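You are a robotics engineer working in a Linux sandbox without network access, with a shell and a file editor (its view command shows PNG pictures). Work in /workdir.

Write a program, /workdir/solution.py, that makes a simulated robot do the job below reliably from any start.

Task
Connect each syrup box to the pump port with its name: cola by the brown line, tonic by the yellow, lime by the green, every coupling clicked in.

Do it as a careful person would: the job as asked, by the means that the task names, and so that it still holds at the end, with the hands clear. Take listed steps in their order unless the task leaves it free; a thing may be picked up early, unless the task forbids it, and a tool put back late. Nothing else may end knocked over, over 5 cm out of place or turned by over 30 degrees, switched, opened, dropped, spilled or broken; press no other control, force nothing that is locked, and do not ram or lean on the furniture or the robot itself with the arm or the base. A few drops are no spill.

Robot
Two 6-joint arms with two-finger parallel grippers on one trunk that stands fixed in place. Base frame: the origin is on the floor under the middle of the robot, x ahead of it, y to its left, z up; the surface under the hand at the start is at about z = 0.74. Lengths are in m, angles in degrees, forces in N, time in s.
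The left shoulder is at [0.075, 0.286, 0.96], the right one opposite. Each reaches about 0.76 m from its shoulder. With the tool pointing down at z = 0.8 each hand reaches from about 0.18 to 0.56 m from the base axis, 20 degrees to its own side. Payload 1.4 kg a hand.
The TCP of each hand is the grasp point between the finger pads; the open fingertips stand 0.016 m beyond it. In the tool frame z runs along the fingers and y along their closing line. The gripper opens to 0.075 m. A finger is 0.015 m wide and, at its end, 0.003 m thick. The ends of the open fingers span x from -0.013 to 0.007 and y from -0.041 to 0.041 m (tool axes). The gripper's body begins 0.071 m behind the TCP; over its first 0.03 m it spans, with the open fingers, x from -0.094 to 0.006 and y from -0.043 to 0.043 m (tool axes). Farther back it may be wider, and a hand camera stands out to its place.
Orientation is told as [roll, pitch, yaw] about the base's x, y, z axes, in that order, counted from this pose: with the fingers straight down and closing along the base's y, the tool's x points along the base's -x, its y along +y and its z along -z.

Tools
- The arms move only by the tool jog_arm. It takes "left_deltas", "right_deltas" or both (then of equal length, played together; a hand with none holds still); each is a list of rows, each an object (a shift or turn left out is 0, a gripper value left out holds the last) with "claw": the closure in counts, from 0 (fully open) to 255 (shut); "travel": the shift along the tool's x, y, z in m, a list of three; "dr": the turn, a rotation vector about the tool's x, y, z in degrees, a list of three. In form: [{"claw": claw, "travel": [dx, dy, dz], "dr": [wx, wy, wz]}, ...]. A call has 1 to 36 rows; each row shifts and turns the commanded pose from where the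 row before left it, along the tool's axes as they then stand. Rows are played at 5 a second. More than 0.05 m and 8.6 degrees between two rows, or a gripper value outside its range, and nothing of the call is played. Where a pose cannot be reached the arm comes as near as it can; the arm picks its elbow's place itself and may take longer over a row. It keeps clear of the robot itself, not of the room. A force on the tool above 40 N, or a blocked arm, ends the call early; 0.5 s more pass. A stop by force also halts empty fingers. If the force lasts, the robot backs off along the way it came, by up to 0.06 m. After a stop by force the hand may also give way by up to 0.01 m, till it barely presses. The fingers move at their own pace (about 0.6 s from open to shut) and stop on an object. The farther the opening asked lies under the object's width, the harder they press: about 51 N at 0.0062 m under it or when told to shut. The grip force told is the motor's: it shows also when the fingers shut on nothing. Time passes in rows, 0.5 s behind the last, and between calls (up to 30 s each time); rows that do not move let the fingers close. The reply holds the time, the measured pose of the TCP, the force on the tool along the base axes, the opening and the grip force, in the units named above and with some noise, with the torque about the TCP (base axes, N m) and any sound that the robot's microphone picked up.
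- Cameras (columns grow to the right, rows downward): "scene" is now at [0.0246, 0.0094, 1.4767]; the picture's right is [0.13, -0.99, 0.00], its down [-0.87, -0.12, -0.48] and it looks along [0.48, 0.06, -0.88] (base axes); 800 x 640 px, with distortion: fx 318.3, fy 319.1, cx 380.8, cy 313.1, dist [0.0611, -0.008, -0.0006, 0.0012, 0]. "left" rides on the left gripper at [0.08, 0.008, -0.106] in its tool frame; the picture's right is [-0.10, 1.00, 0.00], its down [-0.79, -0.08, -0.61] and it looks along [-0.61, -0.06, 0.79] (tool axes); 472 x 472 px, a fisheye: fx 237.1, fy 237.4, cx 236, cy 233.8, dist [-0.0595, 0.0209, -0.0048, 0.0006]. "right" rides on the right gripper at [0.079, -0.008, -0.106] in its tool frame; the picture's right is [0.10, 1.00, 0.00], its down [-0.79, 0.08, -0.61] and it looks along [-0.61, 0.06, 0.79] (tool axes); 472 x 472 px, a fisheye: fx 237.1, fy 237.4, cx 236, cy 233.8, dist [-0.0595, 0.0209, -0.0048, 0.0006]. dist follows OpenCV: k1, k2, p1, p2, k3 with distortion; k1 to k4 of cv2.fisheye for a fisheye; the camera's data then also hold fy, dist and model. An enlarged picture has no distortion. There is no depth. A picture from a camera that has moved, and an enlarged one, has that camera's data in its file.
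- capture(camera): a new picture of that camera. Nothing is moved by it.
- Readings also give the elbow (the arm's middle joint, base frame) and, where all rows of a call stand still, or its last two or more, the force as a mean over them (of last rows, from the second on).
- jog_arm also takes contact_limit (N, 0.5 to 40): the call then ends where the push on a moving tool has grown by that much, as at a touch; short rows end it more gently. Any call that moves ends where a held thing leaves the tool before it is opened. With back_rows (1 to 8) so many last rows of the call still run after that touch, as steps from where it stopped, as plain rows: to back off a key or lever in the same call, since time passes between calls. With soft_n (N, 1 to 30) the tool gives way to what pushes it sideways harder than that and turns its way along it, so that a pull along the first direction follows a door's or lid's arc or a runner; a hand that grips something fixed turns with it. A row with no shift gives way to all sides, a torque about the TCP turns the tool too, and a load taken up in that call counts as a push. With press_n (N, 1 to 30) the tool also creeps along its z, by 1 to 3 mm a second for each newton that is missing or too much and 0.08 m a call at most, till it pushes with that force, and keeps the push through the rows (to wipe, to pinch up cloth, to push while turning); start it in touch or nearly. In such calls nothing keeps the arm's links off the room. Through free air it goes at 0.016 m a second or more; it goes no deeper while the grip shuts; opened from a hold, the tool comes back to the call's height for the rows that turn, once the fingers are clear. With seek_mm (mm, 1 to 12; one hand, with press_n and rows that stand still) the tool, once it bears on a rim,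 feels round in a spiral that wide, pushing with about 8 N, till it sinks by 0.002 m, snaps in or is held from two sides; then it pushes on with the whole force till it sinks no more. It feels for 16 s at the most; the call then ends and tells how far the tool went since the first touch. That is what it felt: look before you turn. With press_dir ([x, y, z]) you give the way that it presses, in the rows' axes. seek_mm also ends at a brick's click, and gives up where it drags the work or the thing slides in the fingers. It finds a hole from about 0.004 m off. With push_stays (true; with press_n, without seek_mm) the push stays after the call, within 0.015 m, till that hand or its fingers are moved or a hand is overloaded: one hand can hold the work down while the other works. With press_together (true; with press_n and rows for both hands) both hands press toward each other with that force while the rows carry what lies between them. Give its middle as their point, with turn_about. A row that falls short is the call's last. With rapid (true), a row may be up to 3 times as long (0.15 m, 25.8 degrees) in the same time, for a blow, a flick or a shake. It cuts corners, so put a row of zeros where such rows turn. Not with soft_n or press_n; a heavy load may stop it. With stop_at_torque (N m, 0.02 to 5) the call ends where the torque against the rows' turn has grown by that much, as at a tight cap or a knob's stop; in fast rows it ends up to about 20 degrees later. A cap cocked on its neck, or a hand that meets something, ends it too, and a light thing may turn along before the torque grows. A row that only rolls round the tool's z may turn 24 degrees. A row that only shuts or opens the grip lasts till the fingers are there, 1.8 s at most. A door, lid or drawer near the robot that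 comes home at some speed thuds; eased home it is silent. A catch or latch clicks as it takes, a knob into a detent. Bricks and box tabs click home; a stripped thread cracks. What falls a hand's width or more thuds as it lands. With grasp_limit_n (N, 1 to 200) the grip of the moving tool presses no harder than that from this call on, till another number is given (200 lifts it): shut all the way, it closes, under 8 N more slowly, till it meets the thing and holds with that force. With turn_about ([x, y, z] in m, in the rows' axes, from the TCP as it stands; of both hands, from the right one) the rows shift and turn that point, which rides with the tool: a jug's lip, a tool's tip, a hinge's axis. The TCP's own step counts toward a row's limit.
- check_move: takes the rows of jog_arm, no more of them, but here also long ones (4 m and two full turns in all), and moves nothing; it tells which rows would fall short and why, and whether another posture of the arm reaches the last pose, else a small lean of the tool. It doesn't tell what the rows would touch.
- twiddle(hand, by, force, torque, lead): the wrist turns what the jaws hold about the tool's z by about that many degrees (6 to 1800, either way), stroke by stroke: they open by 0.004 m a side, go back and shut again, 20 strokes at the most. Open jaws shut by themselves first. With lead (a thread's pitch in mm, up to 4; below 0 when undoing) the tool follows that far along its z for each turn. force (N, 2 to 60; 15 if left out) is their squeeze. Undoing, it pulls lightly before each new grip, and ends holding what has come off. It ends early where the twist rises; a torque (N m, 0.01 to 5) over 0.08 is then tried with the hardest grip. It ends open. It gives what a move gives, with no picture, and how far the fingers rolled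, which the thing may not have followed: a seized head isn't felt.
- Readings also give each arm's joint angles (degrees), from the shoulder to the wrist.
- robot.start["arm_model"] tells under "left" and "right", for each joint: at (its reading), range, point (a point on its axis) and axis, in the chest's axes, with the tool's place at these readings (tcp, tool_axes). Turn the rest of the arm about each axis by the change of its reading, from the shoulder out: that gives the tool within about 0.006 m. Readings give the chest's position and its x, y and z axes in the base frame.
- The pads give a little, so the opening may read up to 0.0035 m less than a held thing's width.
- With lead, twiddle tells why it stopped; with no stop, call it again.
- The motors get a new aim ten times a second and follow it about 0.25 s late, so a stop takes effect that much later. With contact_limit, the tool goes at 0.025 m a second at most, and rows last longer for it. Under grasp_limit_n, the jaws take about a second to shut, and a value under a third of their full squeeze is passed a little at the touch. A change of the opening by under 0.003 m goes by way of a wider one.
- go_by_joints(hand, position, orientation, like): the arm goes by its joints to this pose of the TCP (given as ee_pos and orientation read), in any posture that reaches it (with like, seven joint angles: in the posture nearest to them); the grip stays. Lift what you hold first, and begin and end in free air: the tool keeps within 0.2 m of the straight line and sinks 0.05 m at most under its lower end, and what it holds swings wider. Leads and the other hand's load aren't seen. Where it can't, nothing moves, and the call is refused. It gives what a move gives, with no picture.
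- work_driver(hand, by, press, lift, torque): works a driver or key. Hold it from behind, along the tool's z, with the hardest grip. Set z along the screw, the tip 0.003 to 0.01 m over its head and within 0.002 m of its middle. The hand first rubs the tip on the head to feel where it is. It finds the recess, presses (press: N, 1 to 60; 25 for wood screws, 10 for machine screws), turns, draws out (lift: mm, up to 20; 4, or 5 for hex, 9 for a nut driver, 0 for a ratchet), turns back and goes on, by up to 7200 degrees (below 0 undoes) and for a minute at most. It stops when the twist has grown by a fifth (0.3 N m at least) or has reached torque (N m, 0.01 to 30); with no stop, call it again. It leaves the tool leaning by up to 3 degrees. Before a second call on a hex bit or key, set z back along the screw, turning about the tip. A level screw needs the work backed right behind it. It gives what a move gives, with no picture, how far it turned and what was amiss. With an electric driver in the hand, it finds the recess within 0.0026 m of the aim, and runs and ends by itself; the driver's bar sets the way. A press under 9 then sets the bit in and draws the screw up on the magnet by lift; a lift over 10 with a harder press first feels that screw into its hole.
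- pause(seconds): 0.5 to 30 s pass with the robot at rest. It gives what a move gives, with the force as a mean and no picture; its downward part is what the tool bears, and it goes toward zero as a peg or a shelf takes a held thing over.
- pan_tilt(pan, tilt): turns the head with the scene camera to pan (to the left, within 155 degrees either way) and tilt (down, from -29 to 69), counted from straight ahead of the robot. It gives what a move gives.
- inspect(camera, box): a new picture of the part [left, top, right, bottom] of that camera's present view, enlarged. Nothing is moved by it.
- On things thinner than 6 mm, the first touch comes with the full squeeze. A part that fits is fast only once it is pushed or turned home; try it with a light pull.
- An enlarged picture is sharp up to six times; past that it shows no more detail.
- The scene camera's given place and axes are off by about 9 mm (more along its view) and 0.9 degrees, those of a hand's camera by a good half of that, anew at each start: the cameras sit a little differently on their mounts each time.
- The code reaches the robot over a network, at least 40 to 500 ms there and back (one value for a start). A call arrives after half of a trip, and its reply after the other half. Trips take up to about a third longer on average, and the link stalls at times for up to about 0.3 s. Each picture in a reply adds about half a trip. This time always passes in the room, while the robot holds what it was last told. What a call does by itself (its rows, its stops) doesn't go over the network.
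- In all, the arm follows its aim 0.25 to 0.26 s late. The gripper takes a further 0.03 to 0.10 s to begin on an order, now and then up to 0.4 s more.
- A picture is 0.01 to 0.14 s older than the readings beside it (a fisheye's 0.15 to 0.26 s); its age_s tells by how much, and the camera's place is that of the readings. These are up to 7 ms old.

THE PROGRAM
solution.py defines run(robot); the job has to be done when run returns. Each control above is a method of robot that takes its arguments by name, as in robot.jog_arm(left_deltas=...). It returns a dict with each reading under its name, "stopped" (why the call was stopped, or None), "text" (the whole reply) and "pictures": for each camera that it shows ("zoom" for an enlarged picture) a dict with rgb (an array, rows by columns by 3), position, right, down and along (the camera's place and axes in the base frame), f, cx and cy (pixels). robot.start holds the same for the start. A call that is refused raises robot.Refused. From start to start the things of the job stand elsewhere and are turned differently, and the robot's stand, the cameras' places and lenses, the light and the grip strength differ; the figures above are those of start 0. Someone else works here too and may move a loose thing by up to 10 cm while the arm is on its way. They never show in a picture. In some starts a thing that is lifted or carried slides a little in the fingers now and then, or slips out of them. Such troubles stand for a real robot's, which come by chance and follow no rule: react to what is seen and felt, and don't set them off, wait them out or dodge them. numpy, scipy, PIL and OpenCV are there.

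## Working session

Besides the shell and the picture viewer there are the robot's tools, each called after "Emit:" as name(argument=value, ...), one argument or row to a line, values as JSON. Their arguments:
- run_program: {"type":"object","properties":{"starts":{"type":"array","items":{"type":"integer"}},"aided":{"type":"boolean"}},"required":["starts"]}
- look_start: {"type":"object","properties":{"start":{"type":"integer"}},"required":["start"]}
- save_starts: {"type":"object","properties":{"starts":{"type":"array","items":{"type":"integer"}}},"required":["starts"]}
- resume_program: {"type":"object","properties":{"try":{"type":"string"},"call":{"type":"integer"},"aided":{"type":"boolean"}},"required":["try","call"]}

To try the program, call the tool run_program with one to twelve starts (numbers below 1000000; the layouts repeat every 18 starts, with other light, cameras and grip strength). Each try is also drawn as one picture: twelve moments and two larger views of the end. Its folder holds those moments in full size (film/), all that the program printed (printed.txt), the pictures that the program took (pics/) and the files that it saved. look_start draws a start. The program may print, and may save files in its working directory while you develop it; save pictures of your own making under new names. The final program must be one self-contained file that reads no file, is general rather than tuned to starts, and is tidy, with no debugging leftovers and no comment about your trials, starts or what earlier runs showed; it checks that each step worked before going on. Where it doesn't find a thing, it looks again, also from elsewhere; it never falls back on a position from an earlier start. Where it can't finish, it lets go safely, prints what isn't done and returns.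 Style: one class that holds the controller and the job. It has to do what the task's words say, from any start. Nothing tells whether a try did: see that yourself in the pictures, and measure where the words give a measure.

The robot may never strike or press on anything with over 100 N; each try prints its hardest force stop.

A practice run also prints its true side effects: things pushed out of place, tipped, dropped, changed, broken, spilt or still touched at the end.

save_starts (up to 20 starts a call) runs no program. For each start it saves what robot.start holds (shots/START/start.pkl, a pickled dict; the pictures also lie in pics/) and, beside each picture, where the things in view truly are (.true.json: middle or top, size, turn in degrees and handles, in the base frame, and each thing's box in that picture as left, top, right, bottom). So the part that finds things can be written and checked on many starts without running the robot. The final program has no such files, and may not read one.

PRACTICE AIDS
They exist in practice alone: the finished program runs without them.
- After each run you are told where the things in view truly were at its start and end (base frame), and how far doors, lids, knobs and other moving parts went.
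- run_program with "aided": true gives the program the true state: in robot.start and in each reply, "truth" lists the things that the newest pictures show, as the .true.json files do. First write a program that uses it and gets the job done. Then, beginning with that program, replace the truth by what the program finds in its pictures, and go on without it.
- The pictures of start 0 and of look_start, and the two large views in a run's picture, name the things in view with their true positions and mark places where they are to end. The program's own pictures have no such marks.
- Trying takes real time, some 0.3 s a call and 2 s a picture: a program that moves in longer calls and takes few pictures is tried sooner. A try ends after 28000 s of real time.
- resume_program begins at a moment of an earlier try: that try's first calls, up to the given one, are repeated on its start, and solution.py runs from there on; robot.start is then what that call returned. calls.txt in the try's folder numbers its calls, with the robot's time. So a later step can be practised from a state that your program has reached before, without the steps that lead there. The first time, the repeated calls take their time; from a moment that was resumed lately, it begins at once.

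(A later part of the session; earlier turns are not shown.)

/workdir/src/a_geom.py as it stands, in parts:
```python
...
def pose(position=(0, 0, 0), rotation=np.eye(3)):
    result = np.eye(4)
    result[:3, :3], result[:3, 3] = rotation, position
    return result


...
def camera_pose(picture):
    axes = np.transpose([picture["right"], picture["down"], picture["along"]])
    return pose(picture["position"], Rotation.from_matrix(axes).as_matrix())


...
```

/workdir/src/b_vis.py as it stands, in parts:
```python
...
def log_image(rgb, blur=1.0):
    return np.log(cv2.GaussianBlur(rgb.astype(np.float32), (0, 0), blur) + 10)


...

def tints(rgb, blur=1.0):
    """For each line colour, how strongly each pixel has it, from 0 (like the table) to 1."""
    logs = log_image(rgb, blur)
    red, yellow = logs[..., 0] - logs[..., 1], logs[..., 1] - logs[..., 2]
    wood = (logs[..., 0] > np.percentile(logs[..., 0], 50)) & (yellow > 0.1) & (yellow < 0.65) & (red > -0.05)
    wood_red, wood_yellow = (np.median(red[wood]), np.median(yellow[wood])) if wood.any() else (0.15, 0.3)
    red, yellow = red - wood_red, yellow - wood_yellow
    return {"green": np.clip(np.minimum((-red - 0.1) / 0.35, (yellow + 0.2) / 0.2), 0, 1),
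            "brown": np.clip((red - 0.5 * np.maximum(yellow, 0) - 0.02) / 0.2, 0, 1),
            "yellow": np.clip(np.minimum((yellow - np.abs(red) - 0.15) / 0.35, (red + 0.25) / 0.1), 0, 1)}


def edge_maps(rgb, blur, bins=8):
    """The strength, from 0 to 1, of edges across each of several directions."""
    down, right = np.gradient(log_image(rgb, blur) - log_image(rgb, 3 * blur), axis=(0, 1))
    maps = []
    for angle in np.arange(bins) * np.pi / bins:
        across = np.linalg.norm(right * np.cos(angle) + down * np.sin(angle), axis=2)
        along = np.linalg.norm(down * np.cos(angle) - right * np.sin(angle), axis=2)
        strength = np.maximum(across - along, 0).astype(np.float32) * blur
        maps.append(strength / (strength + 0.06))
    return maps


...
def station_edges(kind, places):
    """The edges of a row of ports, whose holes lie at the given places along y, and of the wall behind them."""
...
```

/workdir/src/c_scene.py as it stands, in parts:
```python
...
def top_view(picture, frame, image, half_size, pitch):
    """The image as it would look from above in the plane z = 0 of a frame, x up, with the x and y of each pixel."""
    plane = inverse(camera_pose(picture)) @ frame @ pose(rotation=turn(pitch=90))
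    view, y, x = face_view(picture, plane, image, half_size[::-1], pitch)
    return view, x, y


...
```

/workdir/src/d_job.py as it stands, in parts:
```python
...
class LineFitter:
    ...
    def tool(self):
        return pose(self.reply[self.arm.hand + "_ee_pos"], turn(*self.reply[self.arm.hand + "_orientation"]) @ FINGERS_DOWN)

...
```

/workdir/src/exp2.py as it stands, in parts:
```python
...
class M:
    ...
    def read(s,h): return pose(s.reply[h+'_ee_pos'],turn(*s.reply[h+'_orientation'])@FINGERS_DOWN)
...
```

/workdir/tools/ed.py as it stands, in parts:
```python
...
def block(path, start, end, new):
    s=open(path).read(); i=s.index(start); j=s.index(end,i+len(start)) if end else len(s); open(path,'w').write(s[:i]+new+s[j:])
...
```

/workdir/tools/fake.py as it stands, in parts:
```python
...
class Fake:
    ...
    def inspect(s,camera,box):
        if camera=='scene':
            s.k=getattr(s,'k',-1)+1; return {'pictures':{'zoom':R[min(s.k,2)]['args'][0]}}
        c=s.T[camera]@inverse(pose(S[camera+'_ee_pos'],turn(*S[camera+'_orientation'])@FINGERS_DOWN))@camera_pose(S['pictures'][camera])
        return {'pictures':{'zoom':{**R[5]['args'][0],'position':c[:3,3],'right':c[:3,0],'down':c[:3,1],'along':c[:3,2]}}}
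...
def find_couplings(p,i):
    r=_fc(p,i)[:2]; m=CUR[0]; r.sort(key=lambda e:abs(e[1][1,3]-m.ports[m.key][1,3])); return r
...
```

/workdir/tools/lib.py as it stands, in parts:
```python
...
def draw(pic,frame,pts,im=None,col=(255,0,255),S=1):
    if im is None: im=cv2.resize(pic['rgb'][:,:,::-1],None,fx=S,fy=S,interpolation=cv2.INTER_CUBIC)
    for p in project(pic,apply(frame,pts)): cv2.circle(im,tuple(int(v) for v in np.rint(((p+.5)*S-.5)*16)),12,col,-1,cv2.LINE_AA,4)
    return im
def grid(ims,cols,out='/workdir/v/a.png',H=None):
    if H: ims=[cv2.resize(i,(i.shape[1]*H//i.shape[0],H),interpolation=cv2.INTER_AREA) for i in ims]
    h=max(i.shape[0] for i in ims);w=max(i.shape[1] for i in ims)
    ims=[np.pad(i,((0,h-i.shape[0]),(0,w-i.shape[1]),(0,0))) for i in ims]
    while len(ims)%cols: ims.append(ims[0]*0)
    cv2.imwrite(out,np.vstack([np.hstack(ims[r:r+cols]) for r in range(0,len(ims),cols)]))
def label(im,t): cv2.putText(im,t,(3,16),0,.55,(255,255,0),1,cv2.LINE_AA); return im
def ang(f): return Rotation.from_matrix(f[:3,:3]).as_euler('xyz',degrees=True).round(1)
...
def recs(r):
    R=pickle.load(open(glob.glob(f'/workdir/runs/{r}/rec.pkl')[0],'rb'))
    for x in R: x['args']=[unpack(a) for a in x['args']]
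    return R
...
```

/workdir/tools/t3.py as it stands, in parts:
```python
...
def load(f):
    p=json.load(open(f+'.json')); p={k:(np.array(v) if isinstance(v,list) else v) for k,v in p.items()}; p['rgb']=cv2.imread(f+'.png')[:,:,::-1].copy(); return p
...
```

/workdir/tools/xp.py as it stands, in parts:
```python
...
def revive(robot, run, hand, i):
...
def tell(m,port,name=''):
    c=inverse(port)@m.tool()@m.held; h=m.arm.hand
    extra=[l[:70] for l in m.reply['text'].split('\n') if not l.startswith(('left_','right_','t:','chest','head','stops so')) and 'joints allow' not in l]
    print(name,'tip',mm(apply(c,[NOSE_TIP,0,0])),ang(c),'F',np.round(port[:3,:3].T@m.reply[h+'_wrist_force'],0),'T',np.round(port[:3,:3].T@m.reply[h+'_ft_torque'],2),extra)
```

View /workdir/v/a.png

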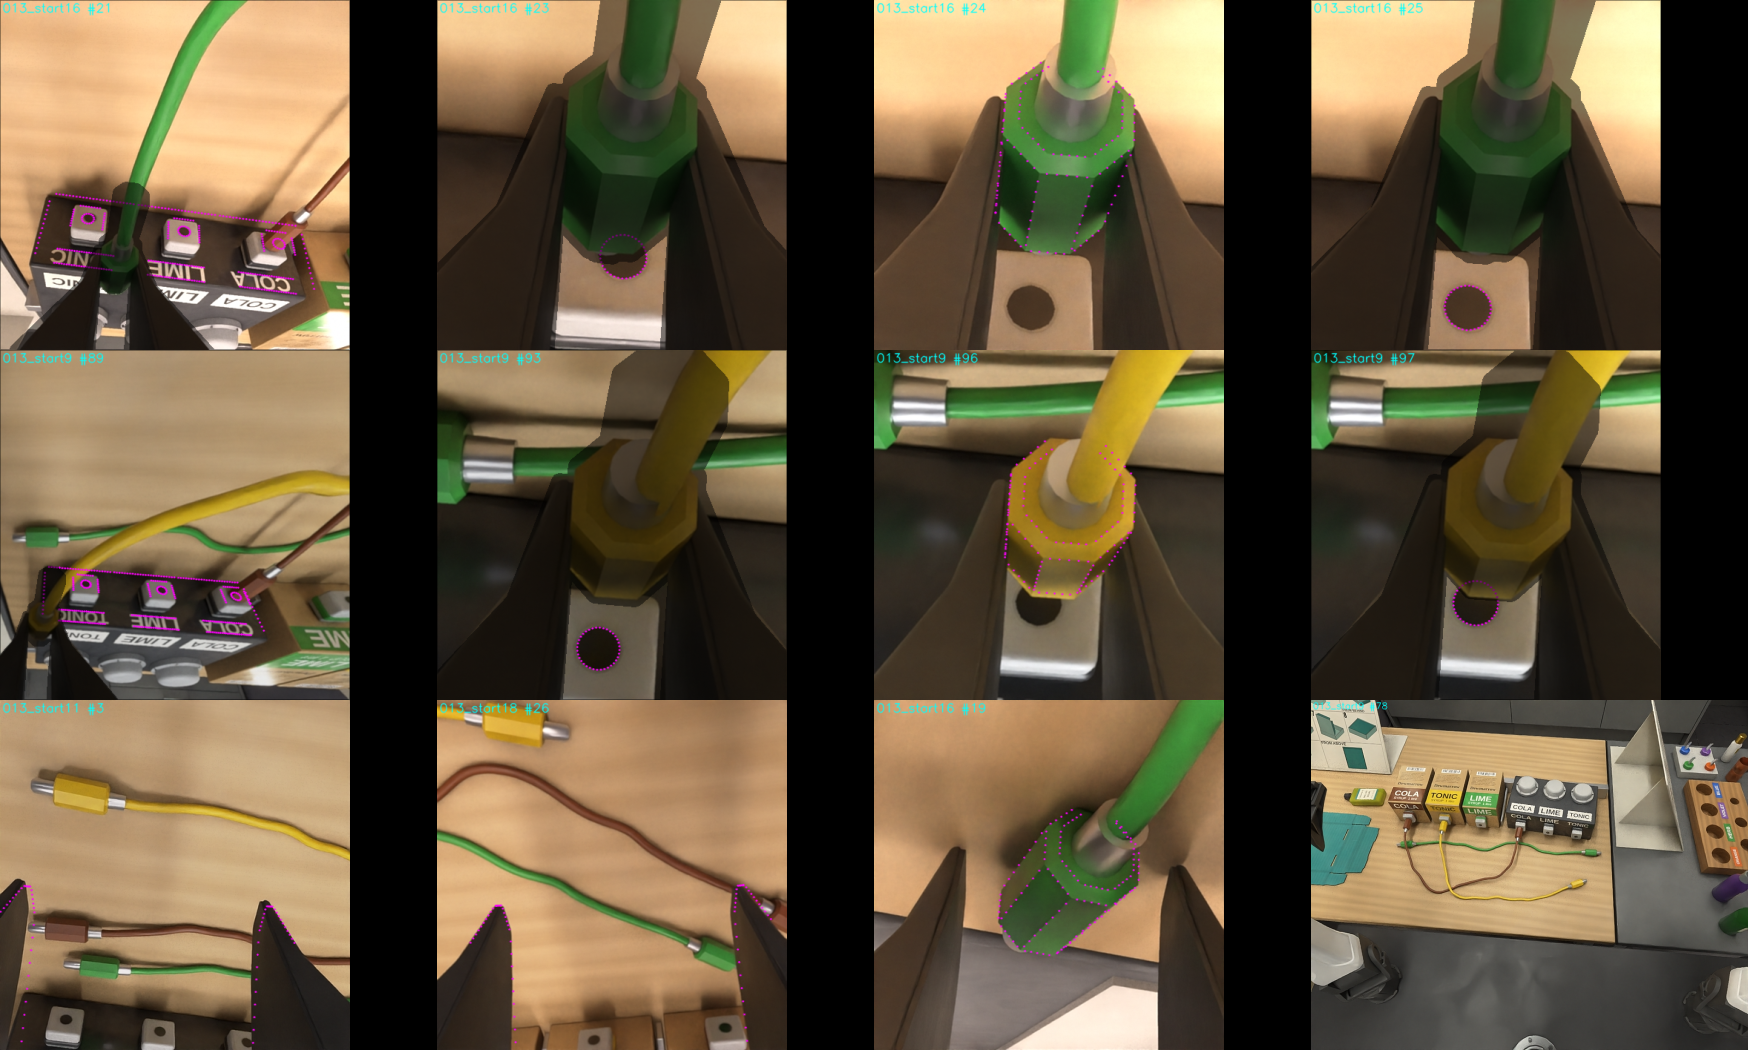

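```bash
cd /workdir && awk '$2>102 && $2<113 {printf "%s@%s ", $1,$2}' runs/013_start16/calls.txt; cat > solution.py <<'E'
exec(open('/workdir/tools/xp.py').read())
def run(robot):
    m,port=revive(robot,'013_start16','right',25)
    tell(m,port,'start')
    print('port',port[:3,3],ang(port),'coupling',(m.tool()@m.held)[:3,3],ang(m.tool()@m.held))
    r=robot.inspect(camera='right',box=[150,150,330,330])
    r=robot.inspect(camera='scene',box=[330,170,480,320])
    for t in r['truth']:
        if 'green coupling' in t['name'] or 'pump' in t['name']: print({k:v for k,v in t.items() if k!='box'})
E
```

```text
58@102.6 59@102.8 60@105.8 61@108.5 62@112.1 
```

Emit:
resume_program(
  try="013_start16",
  call=61,
  aided=true,
)

```text
start 16: the program ran to its end; ended at 108 s after 2 calls; force stops 0; side effects: lime coupling b is still touched; picture: runs/018_start16/film.png
truly, at the start (base frame, m): green line middle [0.482, 0.14, 0.744]; green coupling middle [0.482, 0.406, 0.749], turned 178.0 degrees; green coupling middle [0.482, -0.126, 0.749], turned 177.0 degrees; brown line middle [0.445, 0.162, 0.744]; brown coupling middle [0.445, 0.428, 0.749], turned 177.0 degrees; brown coupling middle [0.444, -0.104, 0.749], turned 177.0 degrees; yellow line middle [0.363, 0.161, 0.744]; yellow coupling middle [0.345, 0.426, 0.749], turned -179.0 degrees; yellow coupling middle [0.381, -0.104, 0.749], turned -179.0 degrees; small green bottle middle [0.315, -0.465, 0.802], turned -14.0 degrees; small purple bottle middle [0.4, -0.465, 0.802], turned 5.0 degrees; small blue bottle middle [0.315, -0.575, 0.802], turned -7.0 degrees; small orange bottle middle [0.4, -0.575, 0.802], turned 9.0 degrees; bitters stand middle [0.615, -0.505, 0.76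], turned 0.0 degrees; lime syrup box middle [0.621, 0.2, 0.786], turned -90.0 degrees; syrup pump unit middle [0.596, 0.004, 0.794], turned -94.0 degrees
truly, at the end (base frame, m): green line middle [0.4, 0.179, 0.758]; green coupling middle [0.498, 0.399, 0.749], turned -34.0 degrees; green coupling middle [0.499, 0.025, 0.786], turned -64.0 degrees; brown line middle [0.412, 0.264, 0.754]; brown coupling middle [0.502, 0.485, 0.749], turned -31.0 degrees; brown coupling middle [0.522, 0.099, 0.782], turned -145.0 degrees; yellow line middle [0.36, 0.161, 0.744]; yellow coupling middle [0.345, 0.427, 0.749], turned 167.0 degrees; yellow coupling middle [0.381, -0.104, 0.749], turned 176.0 degrees; syrup pump unit middle [0.606, 0.008, 0.794], turned -98.0 degrees; lime syrup box middle [0.621, 0.2, 0.786], turned -90.0 degrees; teal takeaway box left front ear middle [0.357, 0.573, 0.741], turned to 0.0 degrees (shut 90.0, open 0.0); teal takeaway box inner wall middle [0.455, 0.529, 0.741], turned to 0.0 degrees (shut 90.0, open 0.0); tonic syrup box middle [0.621, 0.305, 0.786], turned -90.0 degrees; teal takeaway box wall top middle [0.455, 0.551, 0.741], turned to 0.0 degrees (shut 90.0, open 0.0); teal takeaway box front wall middle [0.455, 0.574, 0.741], turned to -0.0 degrees (shut 90.0, open 0.0)
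truly, parts that move: teal takeaway box left front ear turns from 90 (shut) to 0 (open) degrees: 0 at the start, 0 to 0 on the way, 0 at the end; teal takeaway box inner wall turns from 90 (shut) to 0 (open) degrees: 0 at the start, 0 to 0 on the way, 0 at the end; teal takeaway box wall top turns from 90 (shut) to 0 (open) degrees: 0 at the start, 0 to 0 on the way, 0 at the end; teal takeaway box front wall turns from 90 (shut) to 0 (open) degrees: -0 at the start, -0 to -0 on the way, -0 at the end; teal takeaway box left side turns from 90 (shut) to 0 (open) degrees: 0 at the start, 0 to 0 on the way, 0 at the end
start tip [ 4.4 -0.9  1.4] [-0.2 -0.2  0.4] F [-7. -2.  0.] T [0.01 0.09 0.04] []
port [0.5259 0.0377 0.7958] [ 3.5 -0.4 -1.5] coupling [0.5002 0.0372 0.7969] [ 3.4 -0.6 -1.2]
{'name': 'green coupling', 'centre': [0.498, 0.399, 0.749], 'size': [0.018, 0.018, 0.056], 'yaw': -34.0, 'tilt': 90, 'foot_top_z': [0.739, 0.759]}
{'name': 'green coupling', 'centre': [0.499, 0.025, 0.786], 'size': [0.018, 0.018, 0.056], 'yaw': -64.0, 'tilt': 87, 'foot_top_z': [0.775, 0.798]}
{'name': 'syrup pump unit', 'centre': [0.606, 0.008, 0.794], 'size': [0.25, 0.162, 0.108], 'yaw': -98.0, 'tilt': 0, 'foot_top_z': [0.74, 0.848]}
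```

```bash
cd /workdir && cat > tools/t11.py <<'E'
import re,glob,sys,numpy as np
np.set_printoptions(precision=1,suppress=True,linewidth=200)
def tip(l): return np.array([float(v) for v in re.findall(r'-?\d+\.\d*',l.split('tip')[1])][:6])
rows=[]
for d in sorted(sum((glob.glob('/workdir/runs/'+a) for a in sys.argv[1:]),[])):
    L=[l for l in open(d+'/log.txt') if not l.startswith('   !')]
    for n,l in enumerate(L):
        if l.startswith('=='): key=l[5]+l.split("'")[3][0]
        if 'bear 8' in l and 'SNAP' in L[n+1] and 'bear 0' in L[n+3]:
            rows.append((d[-7:],key,tip(l),tip(L[n+1]),tip(L[n+2]),tip(L[n+3])))
for kind in 'bp':
    r=[x for x in rows if x[1][0]==kind]
    for j,name in enumerate(('8N','snap','-6N','0N')):
        a=np.array([x[2+j] for x in r]); print(kind,len(a),name,'mean',a.mean(0),'sd',a.std(0))
for x in rows:
    if x[1][0]=='b': print(x[0],x[1],x[2][:3],x[5][:3],end=' | ')
E
python3 tools/t11.py '013_*' '012_*'
```

```text
b 25 8N mean [ 8.2  1.6  1.5 -0.  -0.9  0.2] sd [1.3 1.6 0.9 0.3 0.3 0.2]
b 25 snap mean [16.9  1.9  1.1  0.1 -0.8  0.2] sd [2.1 2.2 1.  0.3 0.4 0.2]
b 25 -6N mean [11.8 -1.1 -0.9  0.   0.5 -0.2] sd [2.2 1.9 1.  0.3 0.2 0.2]
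b 25 0N mean [14.5 -0.   0.4  0.1 -0.1  0.1] sd [2.2 1.5 0.9 0.3 0.2 0.2]
p 21 8N mean [ 8.2 -1.6  1.2 -0.  -0.8 -0.1] sd [1.6 2.7 1.  0.3 0.3 0.4]
p 21 snap mean [27.  -1.4  1.   0.3 -2.4 -0.5] sd [7.1 6.3 1.5 1.2 1.2 0.6]
p 21 -6N mean [21.9  0.8 -1.2  0.   0.2 -0.1] sd [7.2 5.8 1.6 1.1 0.2 0.3]
p 21 0N mean [24.9 -0.   0.1 -0.  -0.4 -0.3] sd [7.4 5.5 1.5 1.1 0.3 0.3]
_start0 bL [ 8.7  2.1 -0. ] [15.1 -1.4 -0.6] | _start0 bT [8.2 1.  1.7] [15.2 -1.   0.7] | _start0 bC [ 9.8 -1.3  2.3] [16.4 -2.   0.8] | start11 bL [ 7.1  5.3 -1.1] [13.   1.  -1.7] | start11 bT [7.1 3.2 0.7] [14.1  0.6 -0.1] | start11 bC [9.4 3.2 1.6] [15.3  3.9  0.2] | start16 bL [6.8 1.7 1.3] [13.9 -0.5 -0.2] | start16 bT [4.5 1.  1. ] [12.5 -0.8 -0.5] | start17 bC [8.6 0.7 2.2] [12.6  0.5  1.2] | _start3 bL [10.5  0.8  2.2] [14.3  0.9  2. ] | _start3 bT [7.6 0.8 0.3] [14.2 -1.1  0.1] | _start3 bC [9.1 0.8 3. ] [13.4  0.4  2.6] | start36 bL [8.1 3.5 1.6] [11.9  0.4  0.7] | start36 bT [6.8 1.9 2. ] [10.8 -0.1  0.9] | start36 bC [ 7.  -0.1  2.3] [11. -1.  1.] | _start5 bL [9.2 3.5 1.4] [15.6 -0.7  0. ] | _start5 bT [8.7 1.8 1.3] [16.  -0.5 -0.2] | _start5 bC [ 6.3 -1.2  0.9] [20.8 -2.5 -0.9] | start54 bL [7.6 1.2 0.9] [11.6 -0.7 -0.2] | start54 bT [10.2  1.8  2.2] [14.3 -0.6  1.1] | _start7 bL [8.8 4.1 1.2] [14.5  1.  -0.1] | _start7 bT [8.3 3.8 1.4] [16.2  1.2 -0.1] | _start7 bC [ 8.7 -0.3  1.5] [16.1 -2.2  1. ] | _start9 bT [9.7 1.6 2.1] [14.8  2.6  1. ] | _start9 bC [9.1 0.1 2.5] [18.7  2.4  1.6] | 
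```

```bash
cd /workdir && python3 - <<'E'
exec(open('/workdir/tools/lib.py').read())
R=recs('013_start16'); ims=[]
for i in [i for i,x in enumerate(R) if x['fn']=='find_station' and x['key']==('pump','LIME')][:2]:
    x=R[i]; pic=x['args'][0]; o=x['out']
    cam=camera_pose(pic); print(i,ang(cam@x['args'][3]),ang(cam@o[0]),o[1:])
    im=draw(pic,o[0],station_edges(*x['args'][1:3])[0],S=3); ims.append(im[680:1330])
grid(ims,1)
E
```

```text
21 [ 0.1 -0.1 -3.3] [ 3.6 -0.5 -1.6] (np.float32(0.71667093), np.float32(0.5583668), np.float32(0.4433703))
40 [ 0.1 -0.1 -3.3] [0.  0.5 1.2] (np.float32(0.6029443), np.float32(0.63602287), np.float32(0.46963158))
```

View /workdir/v/a.png

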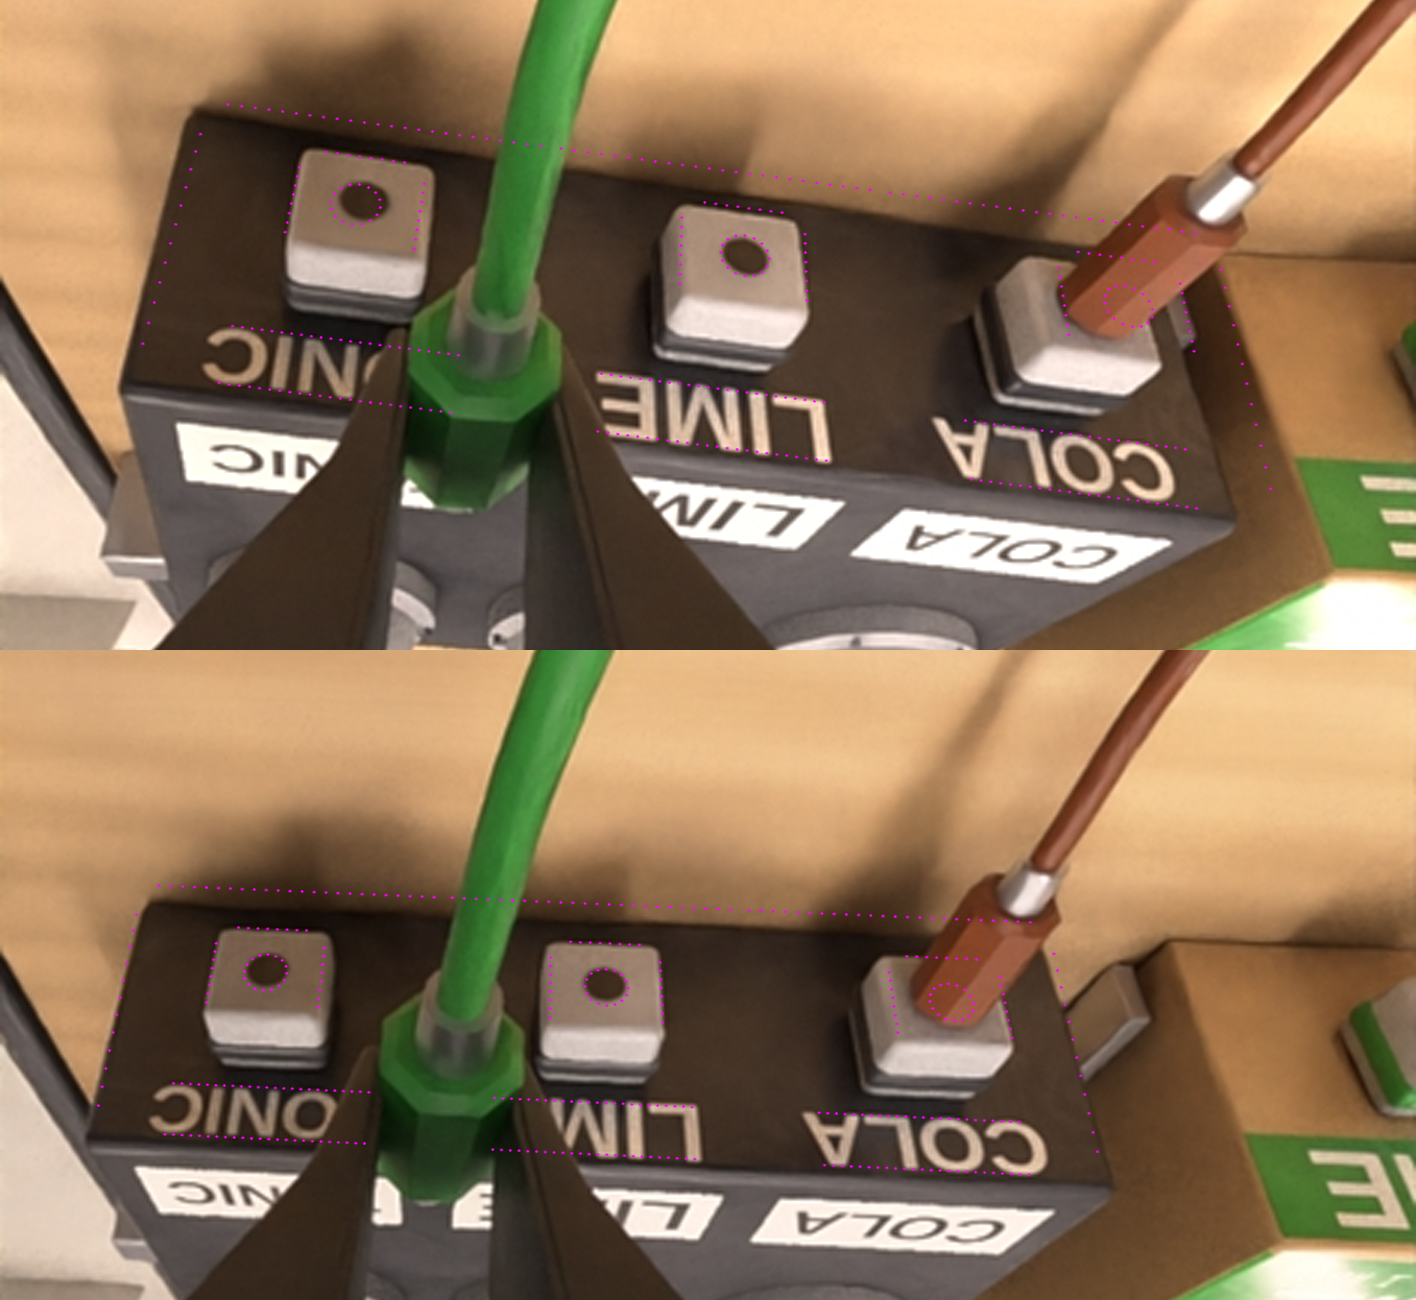

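Emit:
save_starts(
  starts=[100,101,102,103,104,105,106,107,108,109,110,111,112,113,114,115,116,117,118,119],
)

```text
shots/100: start.pkl, pics/000_scene.true.json, pics/000_right.true.json, pics/000_left.true.json
shots/101: start.pkl, pics/000_scene.true.json, pics/000_right.true.json, pics/000_left.true.json
shots/102: start.pkl, pics/000_scene.true.json, pics/000_right.true.json, pics/000_left.true.json
shots/103: start.pkl, pics/000_scene.true.json, pics/000_right.true.json, pics/000_left.true.json
shots/104: start.pkl, pics/000_scene.true.json, pics/000_right.true.json, pics/000_left.true.json
shots/105: start.pkl, pics/000_scene.true.json, pics/000_right.true.json, pics/000_left.true.json
shots/106: start.pkl, pics/000_scene.true.json, pics/000_right.true.json, pics/000_left.true.json
shots/107: start.pkl, pics/000_scene.true.json, pics/000_right.true.json, pics/000_left.true.json
shots/108: start.pkl, pics/000_scene.true.json, pics/000_right.true.json, pics/000_left.true.json
shots/109: start.pkl, pics/000_scene.true.json, pics/000_right.true.json, pics/000_left.true.json
shots/110: start.pkl, pics/000_scene.true.json, pics/000_right.true.json, pics/000_left.true.json
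shots/111: start.pkl, pics/000_scene.true.json, pics/000_right.true.json, pics/000_left.true.json
shots/112: start.pkl, pics/000_scene.true.json, pics/000_right.true.json, pics/000_left.true.json
shots/113: start.pkl, pics/000_scene.true.json, pics/000_right.true.json, pics/000_left.true.json
shots/114: start.pkl, pics/000_scene.true.json, pics/000_right.true.json, pics/000_left.true.json
shots/115: start.pkl, pics/000_scene.true.json, pics/000_right.true.json, pics/000_left.true.json
shots/116: start.pkl, pics/000_scene.true.json, pics/000_right.true.json, pics/000_left.true.json
shots/117: start.pkl, pics/000_scene.true.json, pics/000_right.true.json, pics/000_left.true.json
shots/118: start.pkl, pics/000_scene.true.json, pics/000_right.true.json, pics/000_left.true.json
shots/119: start.pkl, pics/000_scene.true.json, pics/000_right.true.json, pics/000_left.true.json
```

Emit:
save_starts(
  starts=[120,121,122,123,124,125,126,127,128,129,130,131,132,133,134,135,136,137,54,36],
)

```text
shots/120: start.pkl, pics/000_scene.true.json, pics/000_right.true.json, pics/000_left.true.json
shots/121: start.pkl, pics/000_scene.true.json, pics/000_right.true.json, pics/000_left.true.json
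shots/122: start.pkl, pics/000_scene.true.json, pics/000_right.true.json, pics/000_left.true.json
shots/123: start.pkl, pics/000_scene.true.json, pics/000_right.true.json, pics/000_left.true.json
shots/124: start.pkl, pics/000_scene.true.json, pics/000_right.true.json, pics/000_left.true.json
shots/125: start.pkl, pics/000_scene.true.json, pics/000_right.true.json, pics/000_left.true.json
shots/126: start.pkl, pics/000_scene.true.json, pics/000_right.true.json, pics/000_left.true.json
shots/127: start.pkl, pics/000_scene.true.json, pics/000_right.true.json, pics/000_left.true.json
shots/128: start.pkl, pics/000_scene.true.json, pics/000_right.true.json, pics/000_left.true.json
shots/129: start.pkl, pics/000_scene.true.json, pics/000_right.true.json, pics/000_left.true.json
shots/130: start.pkl, pics/000_scene.true.json, pics/000_right.true.json, pics/000_left.true.json
shots/131: start.pkl, pics/000_scene.true.json, pics/000_right.true.json, pics/000_left.true.json
shots/132: start.pkl, pics/000_scene.true.json, pics/000_right.true.json, pics/000_left.true.json
shots/133: start.pkl, pics/000_scene.true.json, pics/000_right.true.json, pics/000_left.true.json
shots/134: start.pkl, pics/000_scene.true.json, pics/000_right.true.json, pics/000_left.true.json
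shots/135: start.pkl, pics/000_scene.true.json, pics/000_right.true.json, pics/000_left.true.json
shots/136: start.pkl, pics/000_scene.true.json, pics/000_right.true.json, pics/000_left.true.json
shots/137: start.pkl, pics/000_scene.true.json, pics/000_right.true.json, pics/000_left.true.json
shots/54: start.pkl, pics/000_scene.true.json, pics/000_right.true.json, pics/000_left.true.json
shots/36: start.pkl, pics/000_scene.true.json, pics/000_right.true.json, pics/000_left.true.json
```

```bash
cd /workdir && ls shots | wc -l && cat > tools/t12.py <<'E'
exec(open('/workdir/tools/lib.py').read())
import json,os
ims=[]
for s in sorted(int(d) for d in os.listdir('/workdir/shots') if d.isdigit() and int(d)>=36):
    st=pickle.load(open(f'/workdir/shots/{s}/start.pkl','rb')); pic=st['pictures']['scene']
    v=top_view(pic,pose([.42,.06,.745]),pic['rgb'][:,:,::-1].copy(),(.2,.42),.003)[0]
    ims.append(label(v,str(s)))
grid(ims,5)
E
python3 tools/t12.py
```

```text
58
```

View /workdir/v/a.png

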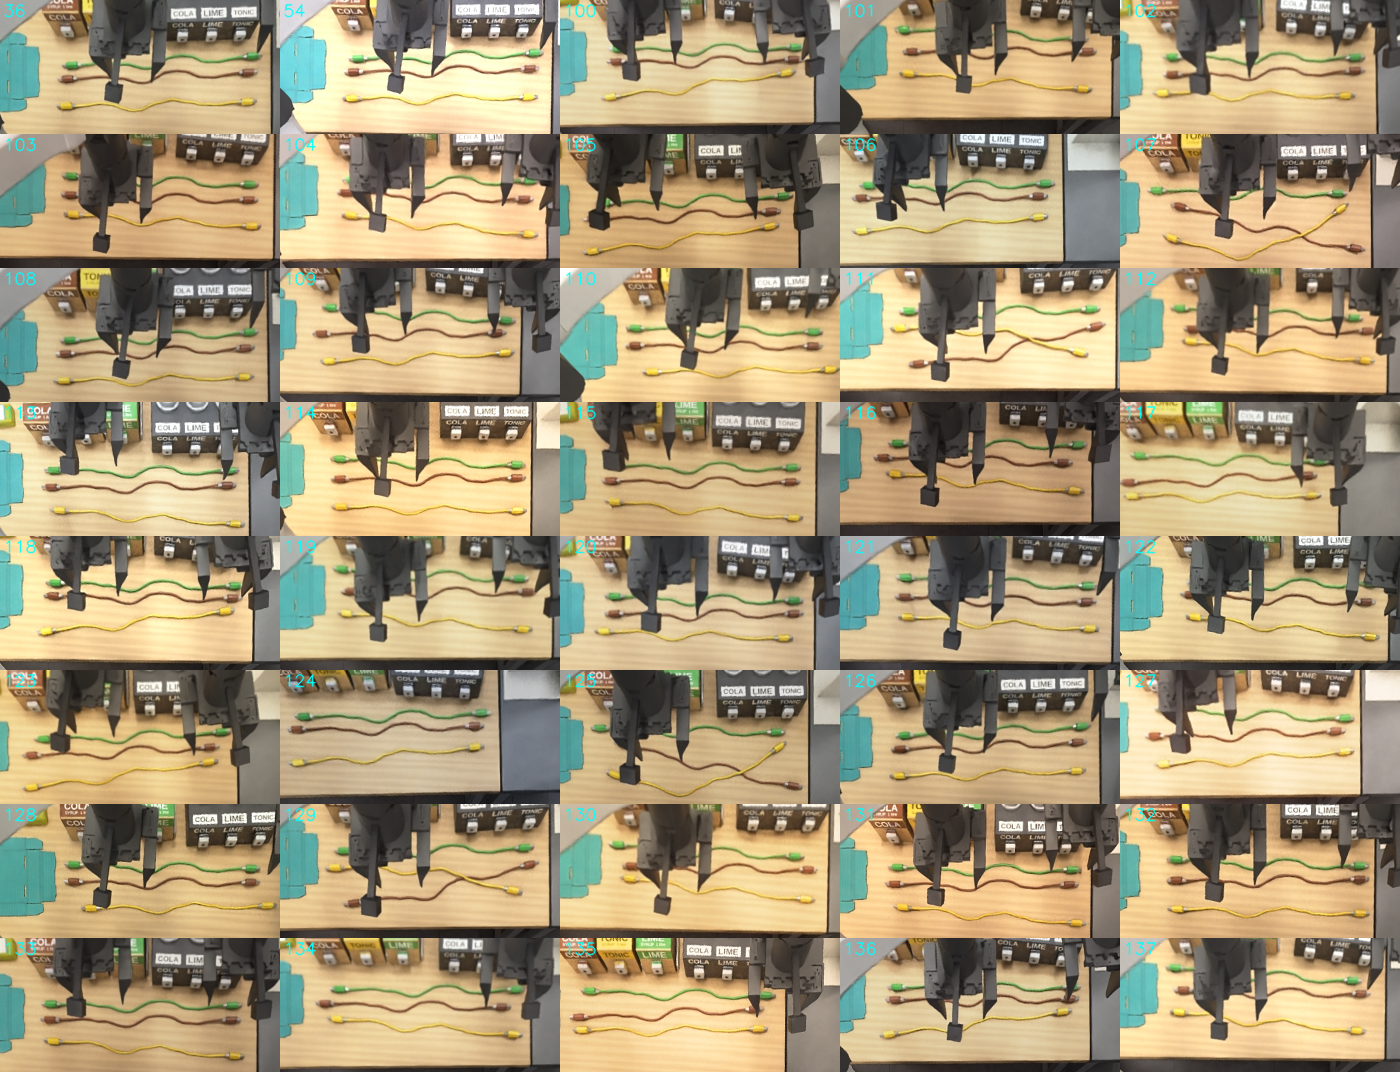

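```bash
cd /workdir && cat > tools/t13.py <<'E'
exec(open('/workdir/tools/lib.py').read())
import json,os
def chroma(rgb,blur):
    logs=log_image(rgb,blur); return logs[...,0]-logs[...,1], logs[...,1]-logs[...,2], logs
rows=[]
for s in sorted(int(d) for d in os.listdir('/workdir/shots') if d.isdigit()):
    st=pickle.load(open(f'/workdir/shots/{s}/start.pkl','rb')); pic=st['pictures']['scene']
    T=json.load(open(f'/workdir/shots/{s}/pics/000_scene.true.json'))['things']
    view=top_view(pic,pose([.42,.06,.749]),pic['rgb'],(.2,.42),.002); v,x,y=view
    red,yel,logs=chroma(v,1.0)
    woodish=(yel>.1)&(yel<.65)&(red>-.05)&(red<.45)
    bright=woodish&(logs[...,0]>np.percentile(logs[...,0],50)-.02)
    unc=woodish&(v.max(axis=2)<235)&(logs[...,0]>np.percentile(logs[...,0],50)-.6)
    out=[s,np.median(v[bright][:,0]),np.median(red[bright]),np.median(yel[bright]),np.median(red[unc]),np.median(yel[unc])]
    for col,f in (('brown',red-.5*np.maximum(yel-.3,0)),('green',-red),('yellow',yel-np.abs(red-.15))):
        best=None
        for t in T:
            if t['name']==col+' coupling':
                m=(np.hypot(x+.42-t['centre'][0],y+.06-t['centre'][1])<.03)
                g=np.where(m,cv2.blur(f,(5,5)),-9); k=np.unravel_index(g.argmax(),g.shape)
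                if best is None or g[k]>best[0]: best=(g[k],cv2.blur(red,(5,5))[k],cv2.blur(yel,(5,5))[k],cv2.blur(logs[...,1],(5,5))[k]-np.median(logs[...,1][bright]))
        out+=list(best[1:]) if best else [np.nan]*3
    rows.append(out)
a=np.array(rows); np.set_printoptions(precision=2)
print('start R wred wyel | unclipped red yel | brown r y dG | green r y dG | yellow r y dG')
for r in a[np.argsort(a[:,1])][[0,3,10,20,30,40,44,48,52,55,56,57]]: print(int(r[0]),int(r[1]),r[2:4],r[4:6],r[6:9],r[9:12],r[12:])
for name,c in (('brown',6),('green',9),('yellow',12)):
    d=a[:,c:c+2]-a[:,4:6]; print(name,'rel unclipped red',np.nanpercentile(d[:,0],[2,10,50,90,98]),'yel',np.nanpercentile(d[:,1],[2,10,50,90,98]),'dG',np.nanpercentile(a[:,c+2],[2,50,98]))
print('wood',np.percentile(a[:,4],[0,10,50,90,100]),np.percentile(a[:,5],[0,10,50,90,100]))
E
python3 tools/t13.py
```

```text
start R wred wyel | unclipped red yel | brown r y dG | green r y dG | yellow r y dG
116 194 [0.2  0.28] [0.21 0.28] [ 0.48  0.33 -0.79] [-0.56  0.73 -0.2 ] [0.23 1.14 0.03]
124 203 [0.1  0.19] [0.11 0.19] [ 0.42  0.32 -0.81] [-0.66  0.58 -0.29] [ 0.14  0.94 -0.27]
121 216 [0.12 0.22] [0.12 0.22] [ 0.4   0.27 -0.87] [-0.56  0.58 -0.17] [ 0.17  1.   -0.13]
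8 224 [0.06 0.24] [0.07 0.26] [ 0.44  0.36 -0.98] [-0.47  0.61 -0.08] [ 0.17  1.06 -0.23]
122 230 [0.11 0.27] [0.12 0.27] [ 0.43  0.35 -0.91] [-0.15  0.27 -0.81] [ 0.15  1.06 -0.07]
107 240 [0.18 0.27] [0.2  0.28] [ 0.5   0.36 -0.88] [-0.46  0.63 -0.05] [ 0.23  1.02 -0.15]
112 245 [0.18 0.31] [0.2  0.32] [ 0.46  0.39 -0.81] [-0.44  0.68 -0.13] [ 0.2   1.02 -0.08]
127 251 [0.09 0.21] [0.19 0.31] [ 0.48  0.39 -0.65] [-0.41  0.59 -0.15] [ 0.2   0.85 -0.23]
3 255 [0.01 0.23] [0.15 0.27] [ 0.39  0.28 -0.94] [-0.49  0.58 -0.14] [ 0.08  1.   -0.11]
16 255 [0.06 0.19] [0.19 0.26] [ 0.45  0.32 -0.72] [-0.43  0.54 -0.18] [ 0.14  0.74 -0.16]
111 255 [0.08 0.25] [0.18 0.3 ] [ 0.46  0.35 -0.85] [-0.52  0.68 -0.18] [ 0.14  1.01 -0.11]
104 255 [0.12 0.26] [0.21 0.28] [ 0.5   0.35 -0.9 ] [-0.4   0.52 -0.29] [ 0.21  1.05 -0.17]
brown rel unclipped red [0.25 0.25 0.29 0.33 0.37] yel [-0.    0.01  0.05  0.1   0.18] dG [-1.02 -0.84 -0.65]
green rel unclipped red [-0.76 -0.74 -0.68 -0.6  -0.54] yel [0.24 0.31 0.37 0.42 0.46] dG [-0.39 -0.17 -0.05]
yellow rel unclipped red [-0.06 -0.01  0.03  0.06  0.1 ] yel [0.56 0.71 0.78 0.89 0.93] dG [-0.29 -0.13  0.02]
wood [0.07 0.11 0.16 0.21 0.23] [0.19 0.24 0.29 0.33 0.37]
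```

```bash
cd /workdir && cp -r src src_013 && cat tools/ed.py && sed -n 276,293p src/b_vis.py && cat > /tmp/e.py <<'E'
exec(open('/workdir/tools/ed.py').read())
block(B,'def tints(','def edge_maps(','''def tints(rgb, blur=1.0):
    """For each line colour, how strongly each pixel has it, from 0 (like the wooden table) to 1."""
    logs = log_image(rgb, blur)
    red, yellow = logs[..., 0] - logs[..., 1], logs[..., 1] - logs[..., 2]
    unclipped = cv2.dilate(rgb.max(axis=2), np.ones((7, 7))) < 242
    wood = unclipped & (yellow > 0.12) & (yellow < 0.55) & (red > 0) & (red < 0.35)
    if wood.sum() > 500:
        wood &= logs[..., 0] >= np.percentile(logs[..., 0][wood], 60)
        red, yellow = red - np.median(red[wood]), yellow - np.median(yellow[wood])
    else:
        red, yellow = red - 0.16, yellow - 0.29
    return {"green": np.clip(np.minimum((-red - 0.2) / 0.3, (yellow + 0.2) / 0.2), 0, 1),
            "brown": np.clip((red - 0.5 * np.maximum(yellow - 0.05, 0) - 0.04) / 0.22, 0, 1),
            "yellow": np.clip(np.minimum((yellow - np.abs(red + 0.05) - 0.1) / 0.35, (red + 0.35) / 0.1), 0, 1)}


''')
E
python3 /tmp/e.py; cat > tools/t9.py <<'E'
exec(open('/workdir/tools/lib.py').read())
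ims=[]
for r in ['013_start54','013_start14','013_start3','013_start16','013_start9','013_start11']:
    R=[x for x in recs(r) if x['fn']=='find_couplings']
    pic=R[0]['args'][0]; T=tints(pic['rgb'],.7)
    L={k:np.clip(2.5*T[k]-.4,0,1) for k in T}
    print(r,[(k,[round(float(s),2) for s,p in find_couplings(pic,L[k]) if p[0,3]<.5][:3]) for k in L])
    ims.append(np.uint8(255*np.dstack([L[k] for k in ('yellow','green','brown')]))[100:480,100:750])
grid(ims,3,H=270)
E
python3 tools/t9.py
```

```text
def sub(path, old, new, count=1):
    s=open(path).read(); assert old in s, ('missing', old[:80]); open(path,'w').write(s.replace(old,new) if count==0 else s.replace(old,new,count))
def block(path, start, end, new):
    s=open(path).read(); i=s.index(start); j=s.index(end,i+len(start)) if end else len(s); open(path,'w').write(s[:i]+new+s[j:])
A,B,C,D,E=('/workdir/src/'+f for f in('a_geom.py','b_vis.py','c_scene.py','d_job.py','e_dev.py'))
def find_hole(picture, expected, window, clear):
    """The pose, in the camera's frame, of a port near the expected one, and how sure that is."""
    best = (expected, -1.0)
    for depth in np.array([0, -0.5, 0.5, -1, 1]) * min(window, 0.016):
        plane = deeper(expected, depth)
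        scores, y, z = hole_scores(picture, plane, (window + 0.012, window + 0.012), clear)
        index = scores.argmax()
        if scores.flat[index] > best[1]:
            best = (plane @ pose([0, y.flat[index], z.flat[index]]), scores.flat[index])
    frame, score = best
    frame, found = fit_edges(picture, lambda eye: hole_edges(), frame, frame, spread(15, 0.1), (8, 5, 3, 2, 2), clear)
    return frame, score, found


def station_edges(kind, places):
    """The edges of a row of ports, whose holes lie at the given places along y, and of the wall behind them."""
    body, block, edges = BODIES[kind], BLOCK_WIDTH / 2, []
    for y in places:
013_start54 [('green', [1.0, 0.98, 0.21]), ('brown', [0.94, 0.86]), ('yellow', [0.61, 0.53])]
013_start14 [('green', [0.96, 0.91, 0.22]), ('brown', [0.98, 0.94, 0.21]), ('yellow', [0.79, 0.57, 0.28])]
013_start3 [('green', [1.0, 1.0, 0.21]), ('brown', [0.91, 0.87]), ('yellow', [1.0, 0.98, 0.24])]
013_start16 [('green', [1.0, 0.98, 0.21]), ('brown', [0.97, 0.85, 0.31]), ('yellow', [0.98, 0.88, 0.23])]
013_start9 [('green', [1.01, 0.99, 0.28]), ('brown', [0.95, 0.94, 0.29]), ('yellow', [1.01, 1.0, 0.3])]
013_start11 [('green', [0.99]), ('brown', [0.97, 0.95, 0.26]), ('yellow', [1.0, 0.99, 0.25])]
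```

View /workdir/v/a.png

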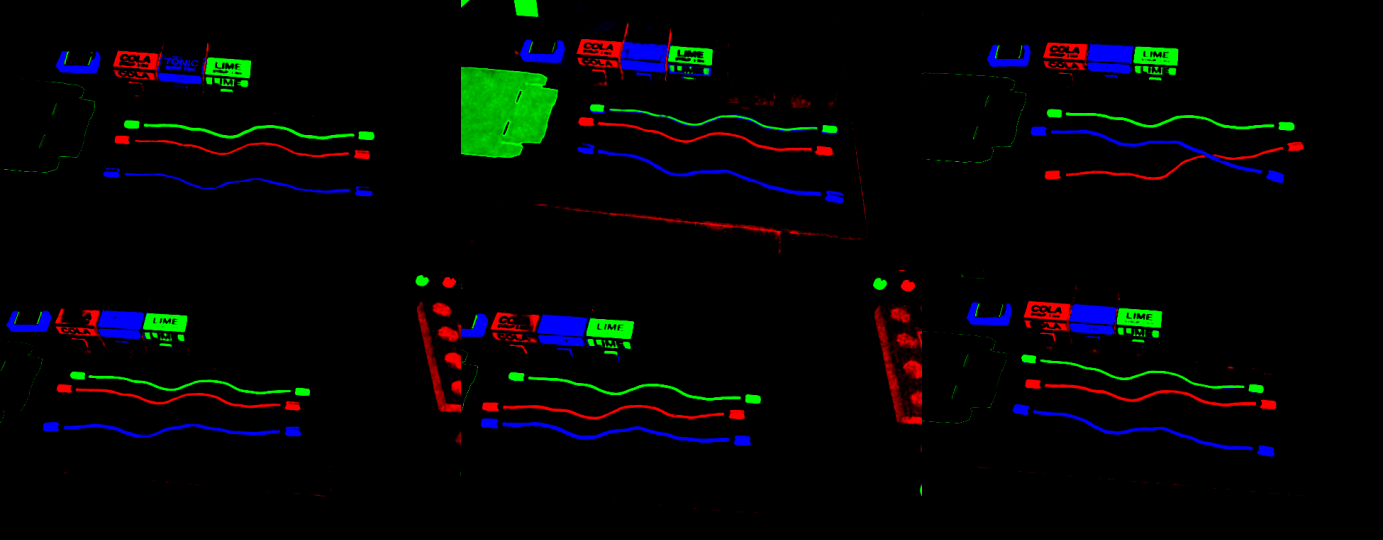

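```bash
cd /workdir && cat > /tmp/t.py <<'E'
exec(open('/workdir/tools/lib.py').read())
ims=[]
for r,k in [('013_start54',0),('013_start14',0),('013_start14',-14)]:
    R=[x for x in recs(r) if x['fn']=='find_couplings']
    if k<0: R=[x for x in R if x['key']==('box','TONIC')]; k=0
    pic=R[k]['args'][0]; rgb=pic['rgb']
    logs = log_image(rgb, .7); red, yellow = logs[..., 0] - logs[..., 1], logs[..., 1] - logs[..., 2]
    unclipped = cv2.dilate(rgb.max(axis=2), np.ones((7, 7))) < 242
    wood = unclipped & (yellow > 0.12) & (yellow < 0.55) & (red > 0) & (red < 0.35)
    wood &= logs[..., 0] >= np.percentile(logs[..., 0][wood], 60)
    print(r,np.median(red[wood]),np.median(yellow[wood]),wood.sum())
    im=rgb[:,:,::-1].copy(); im[wood]=(255,0,255); ims.append(cv2.resize(im,(460,368),interpolation=cv2.INTER_AREA))
    v,x,y=top_view(pic,pose([.38,.04,.749]),rgb,(.2,.4),.001)
    c=[p for s,p in find_couplings(pic,np.clip(2.5*tints(rgb,.7)['yellow']-.4,0,1)) if p[0,3]<.45]
    p=c[0]; i,j=int((.58-p[0,3])/.001),int((.44-p[1,3])/.001)
    print(v[i-12:i+13:4,j].tolist())
    ims.append(cv2.resize(v[max(i-36,0):i+36,max(j-46,0):j+46,::-1],(460,368),interpolation=cv2.INTER_CUBIC))
grid(ims[::2]+ims[1::2],3)
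E
python3 /tmp/t.py
```

```text
013_start54 0.18058491 0.23212957 5457
[[251, 246, 147], [255, 255, 145], [255, 255, 151], [250, 249, 94], [255, 252, 79], [182, 149, 52], [234, 200, 156]]
013_start14 0.077753305 0.1546843 11610
[[251, 242, 167], [253, 253, 145], [255, 255, 168], [254, 254, 127], [255, 255, 86], [236, 205, 67], [172, 124, 56]]
013_start14 0.07678175 0.15161848 11955
[[249, 239, 151], [254, 252, 152], [255, 255, 193], [254, 254, 150], [254, 253, 88], [253, 239, 88], [217, 169, 93]]
```

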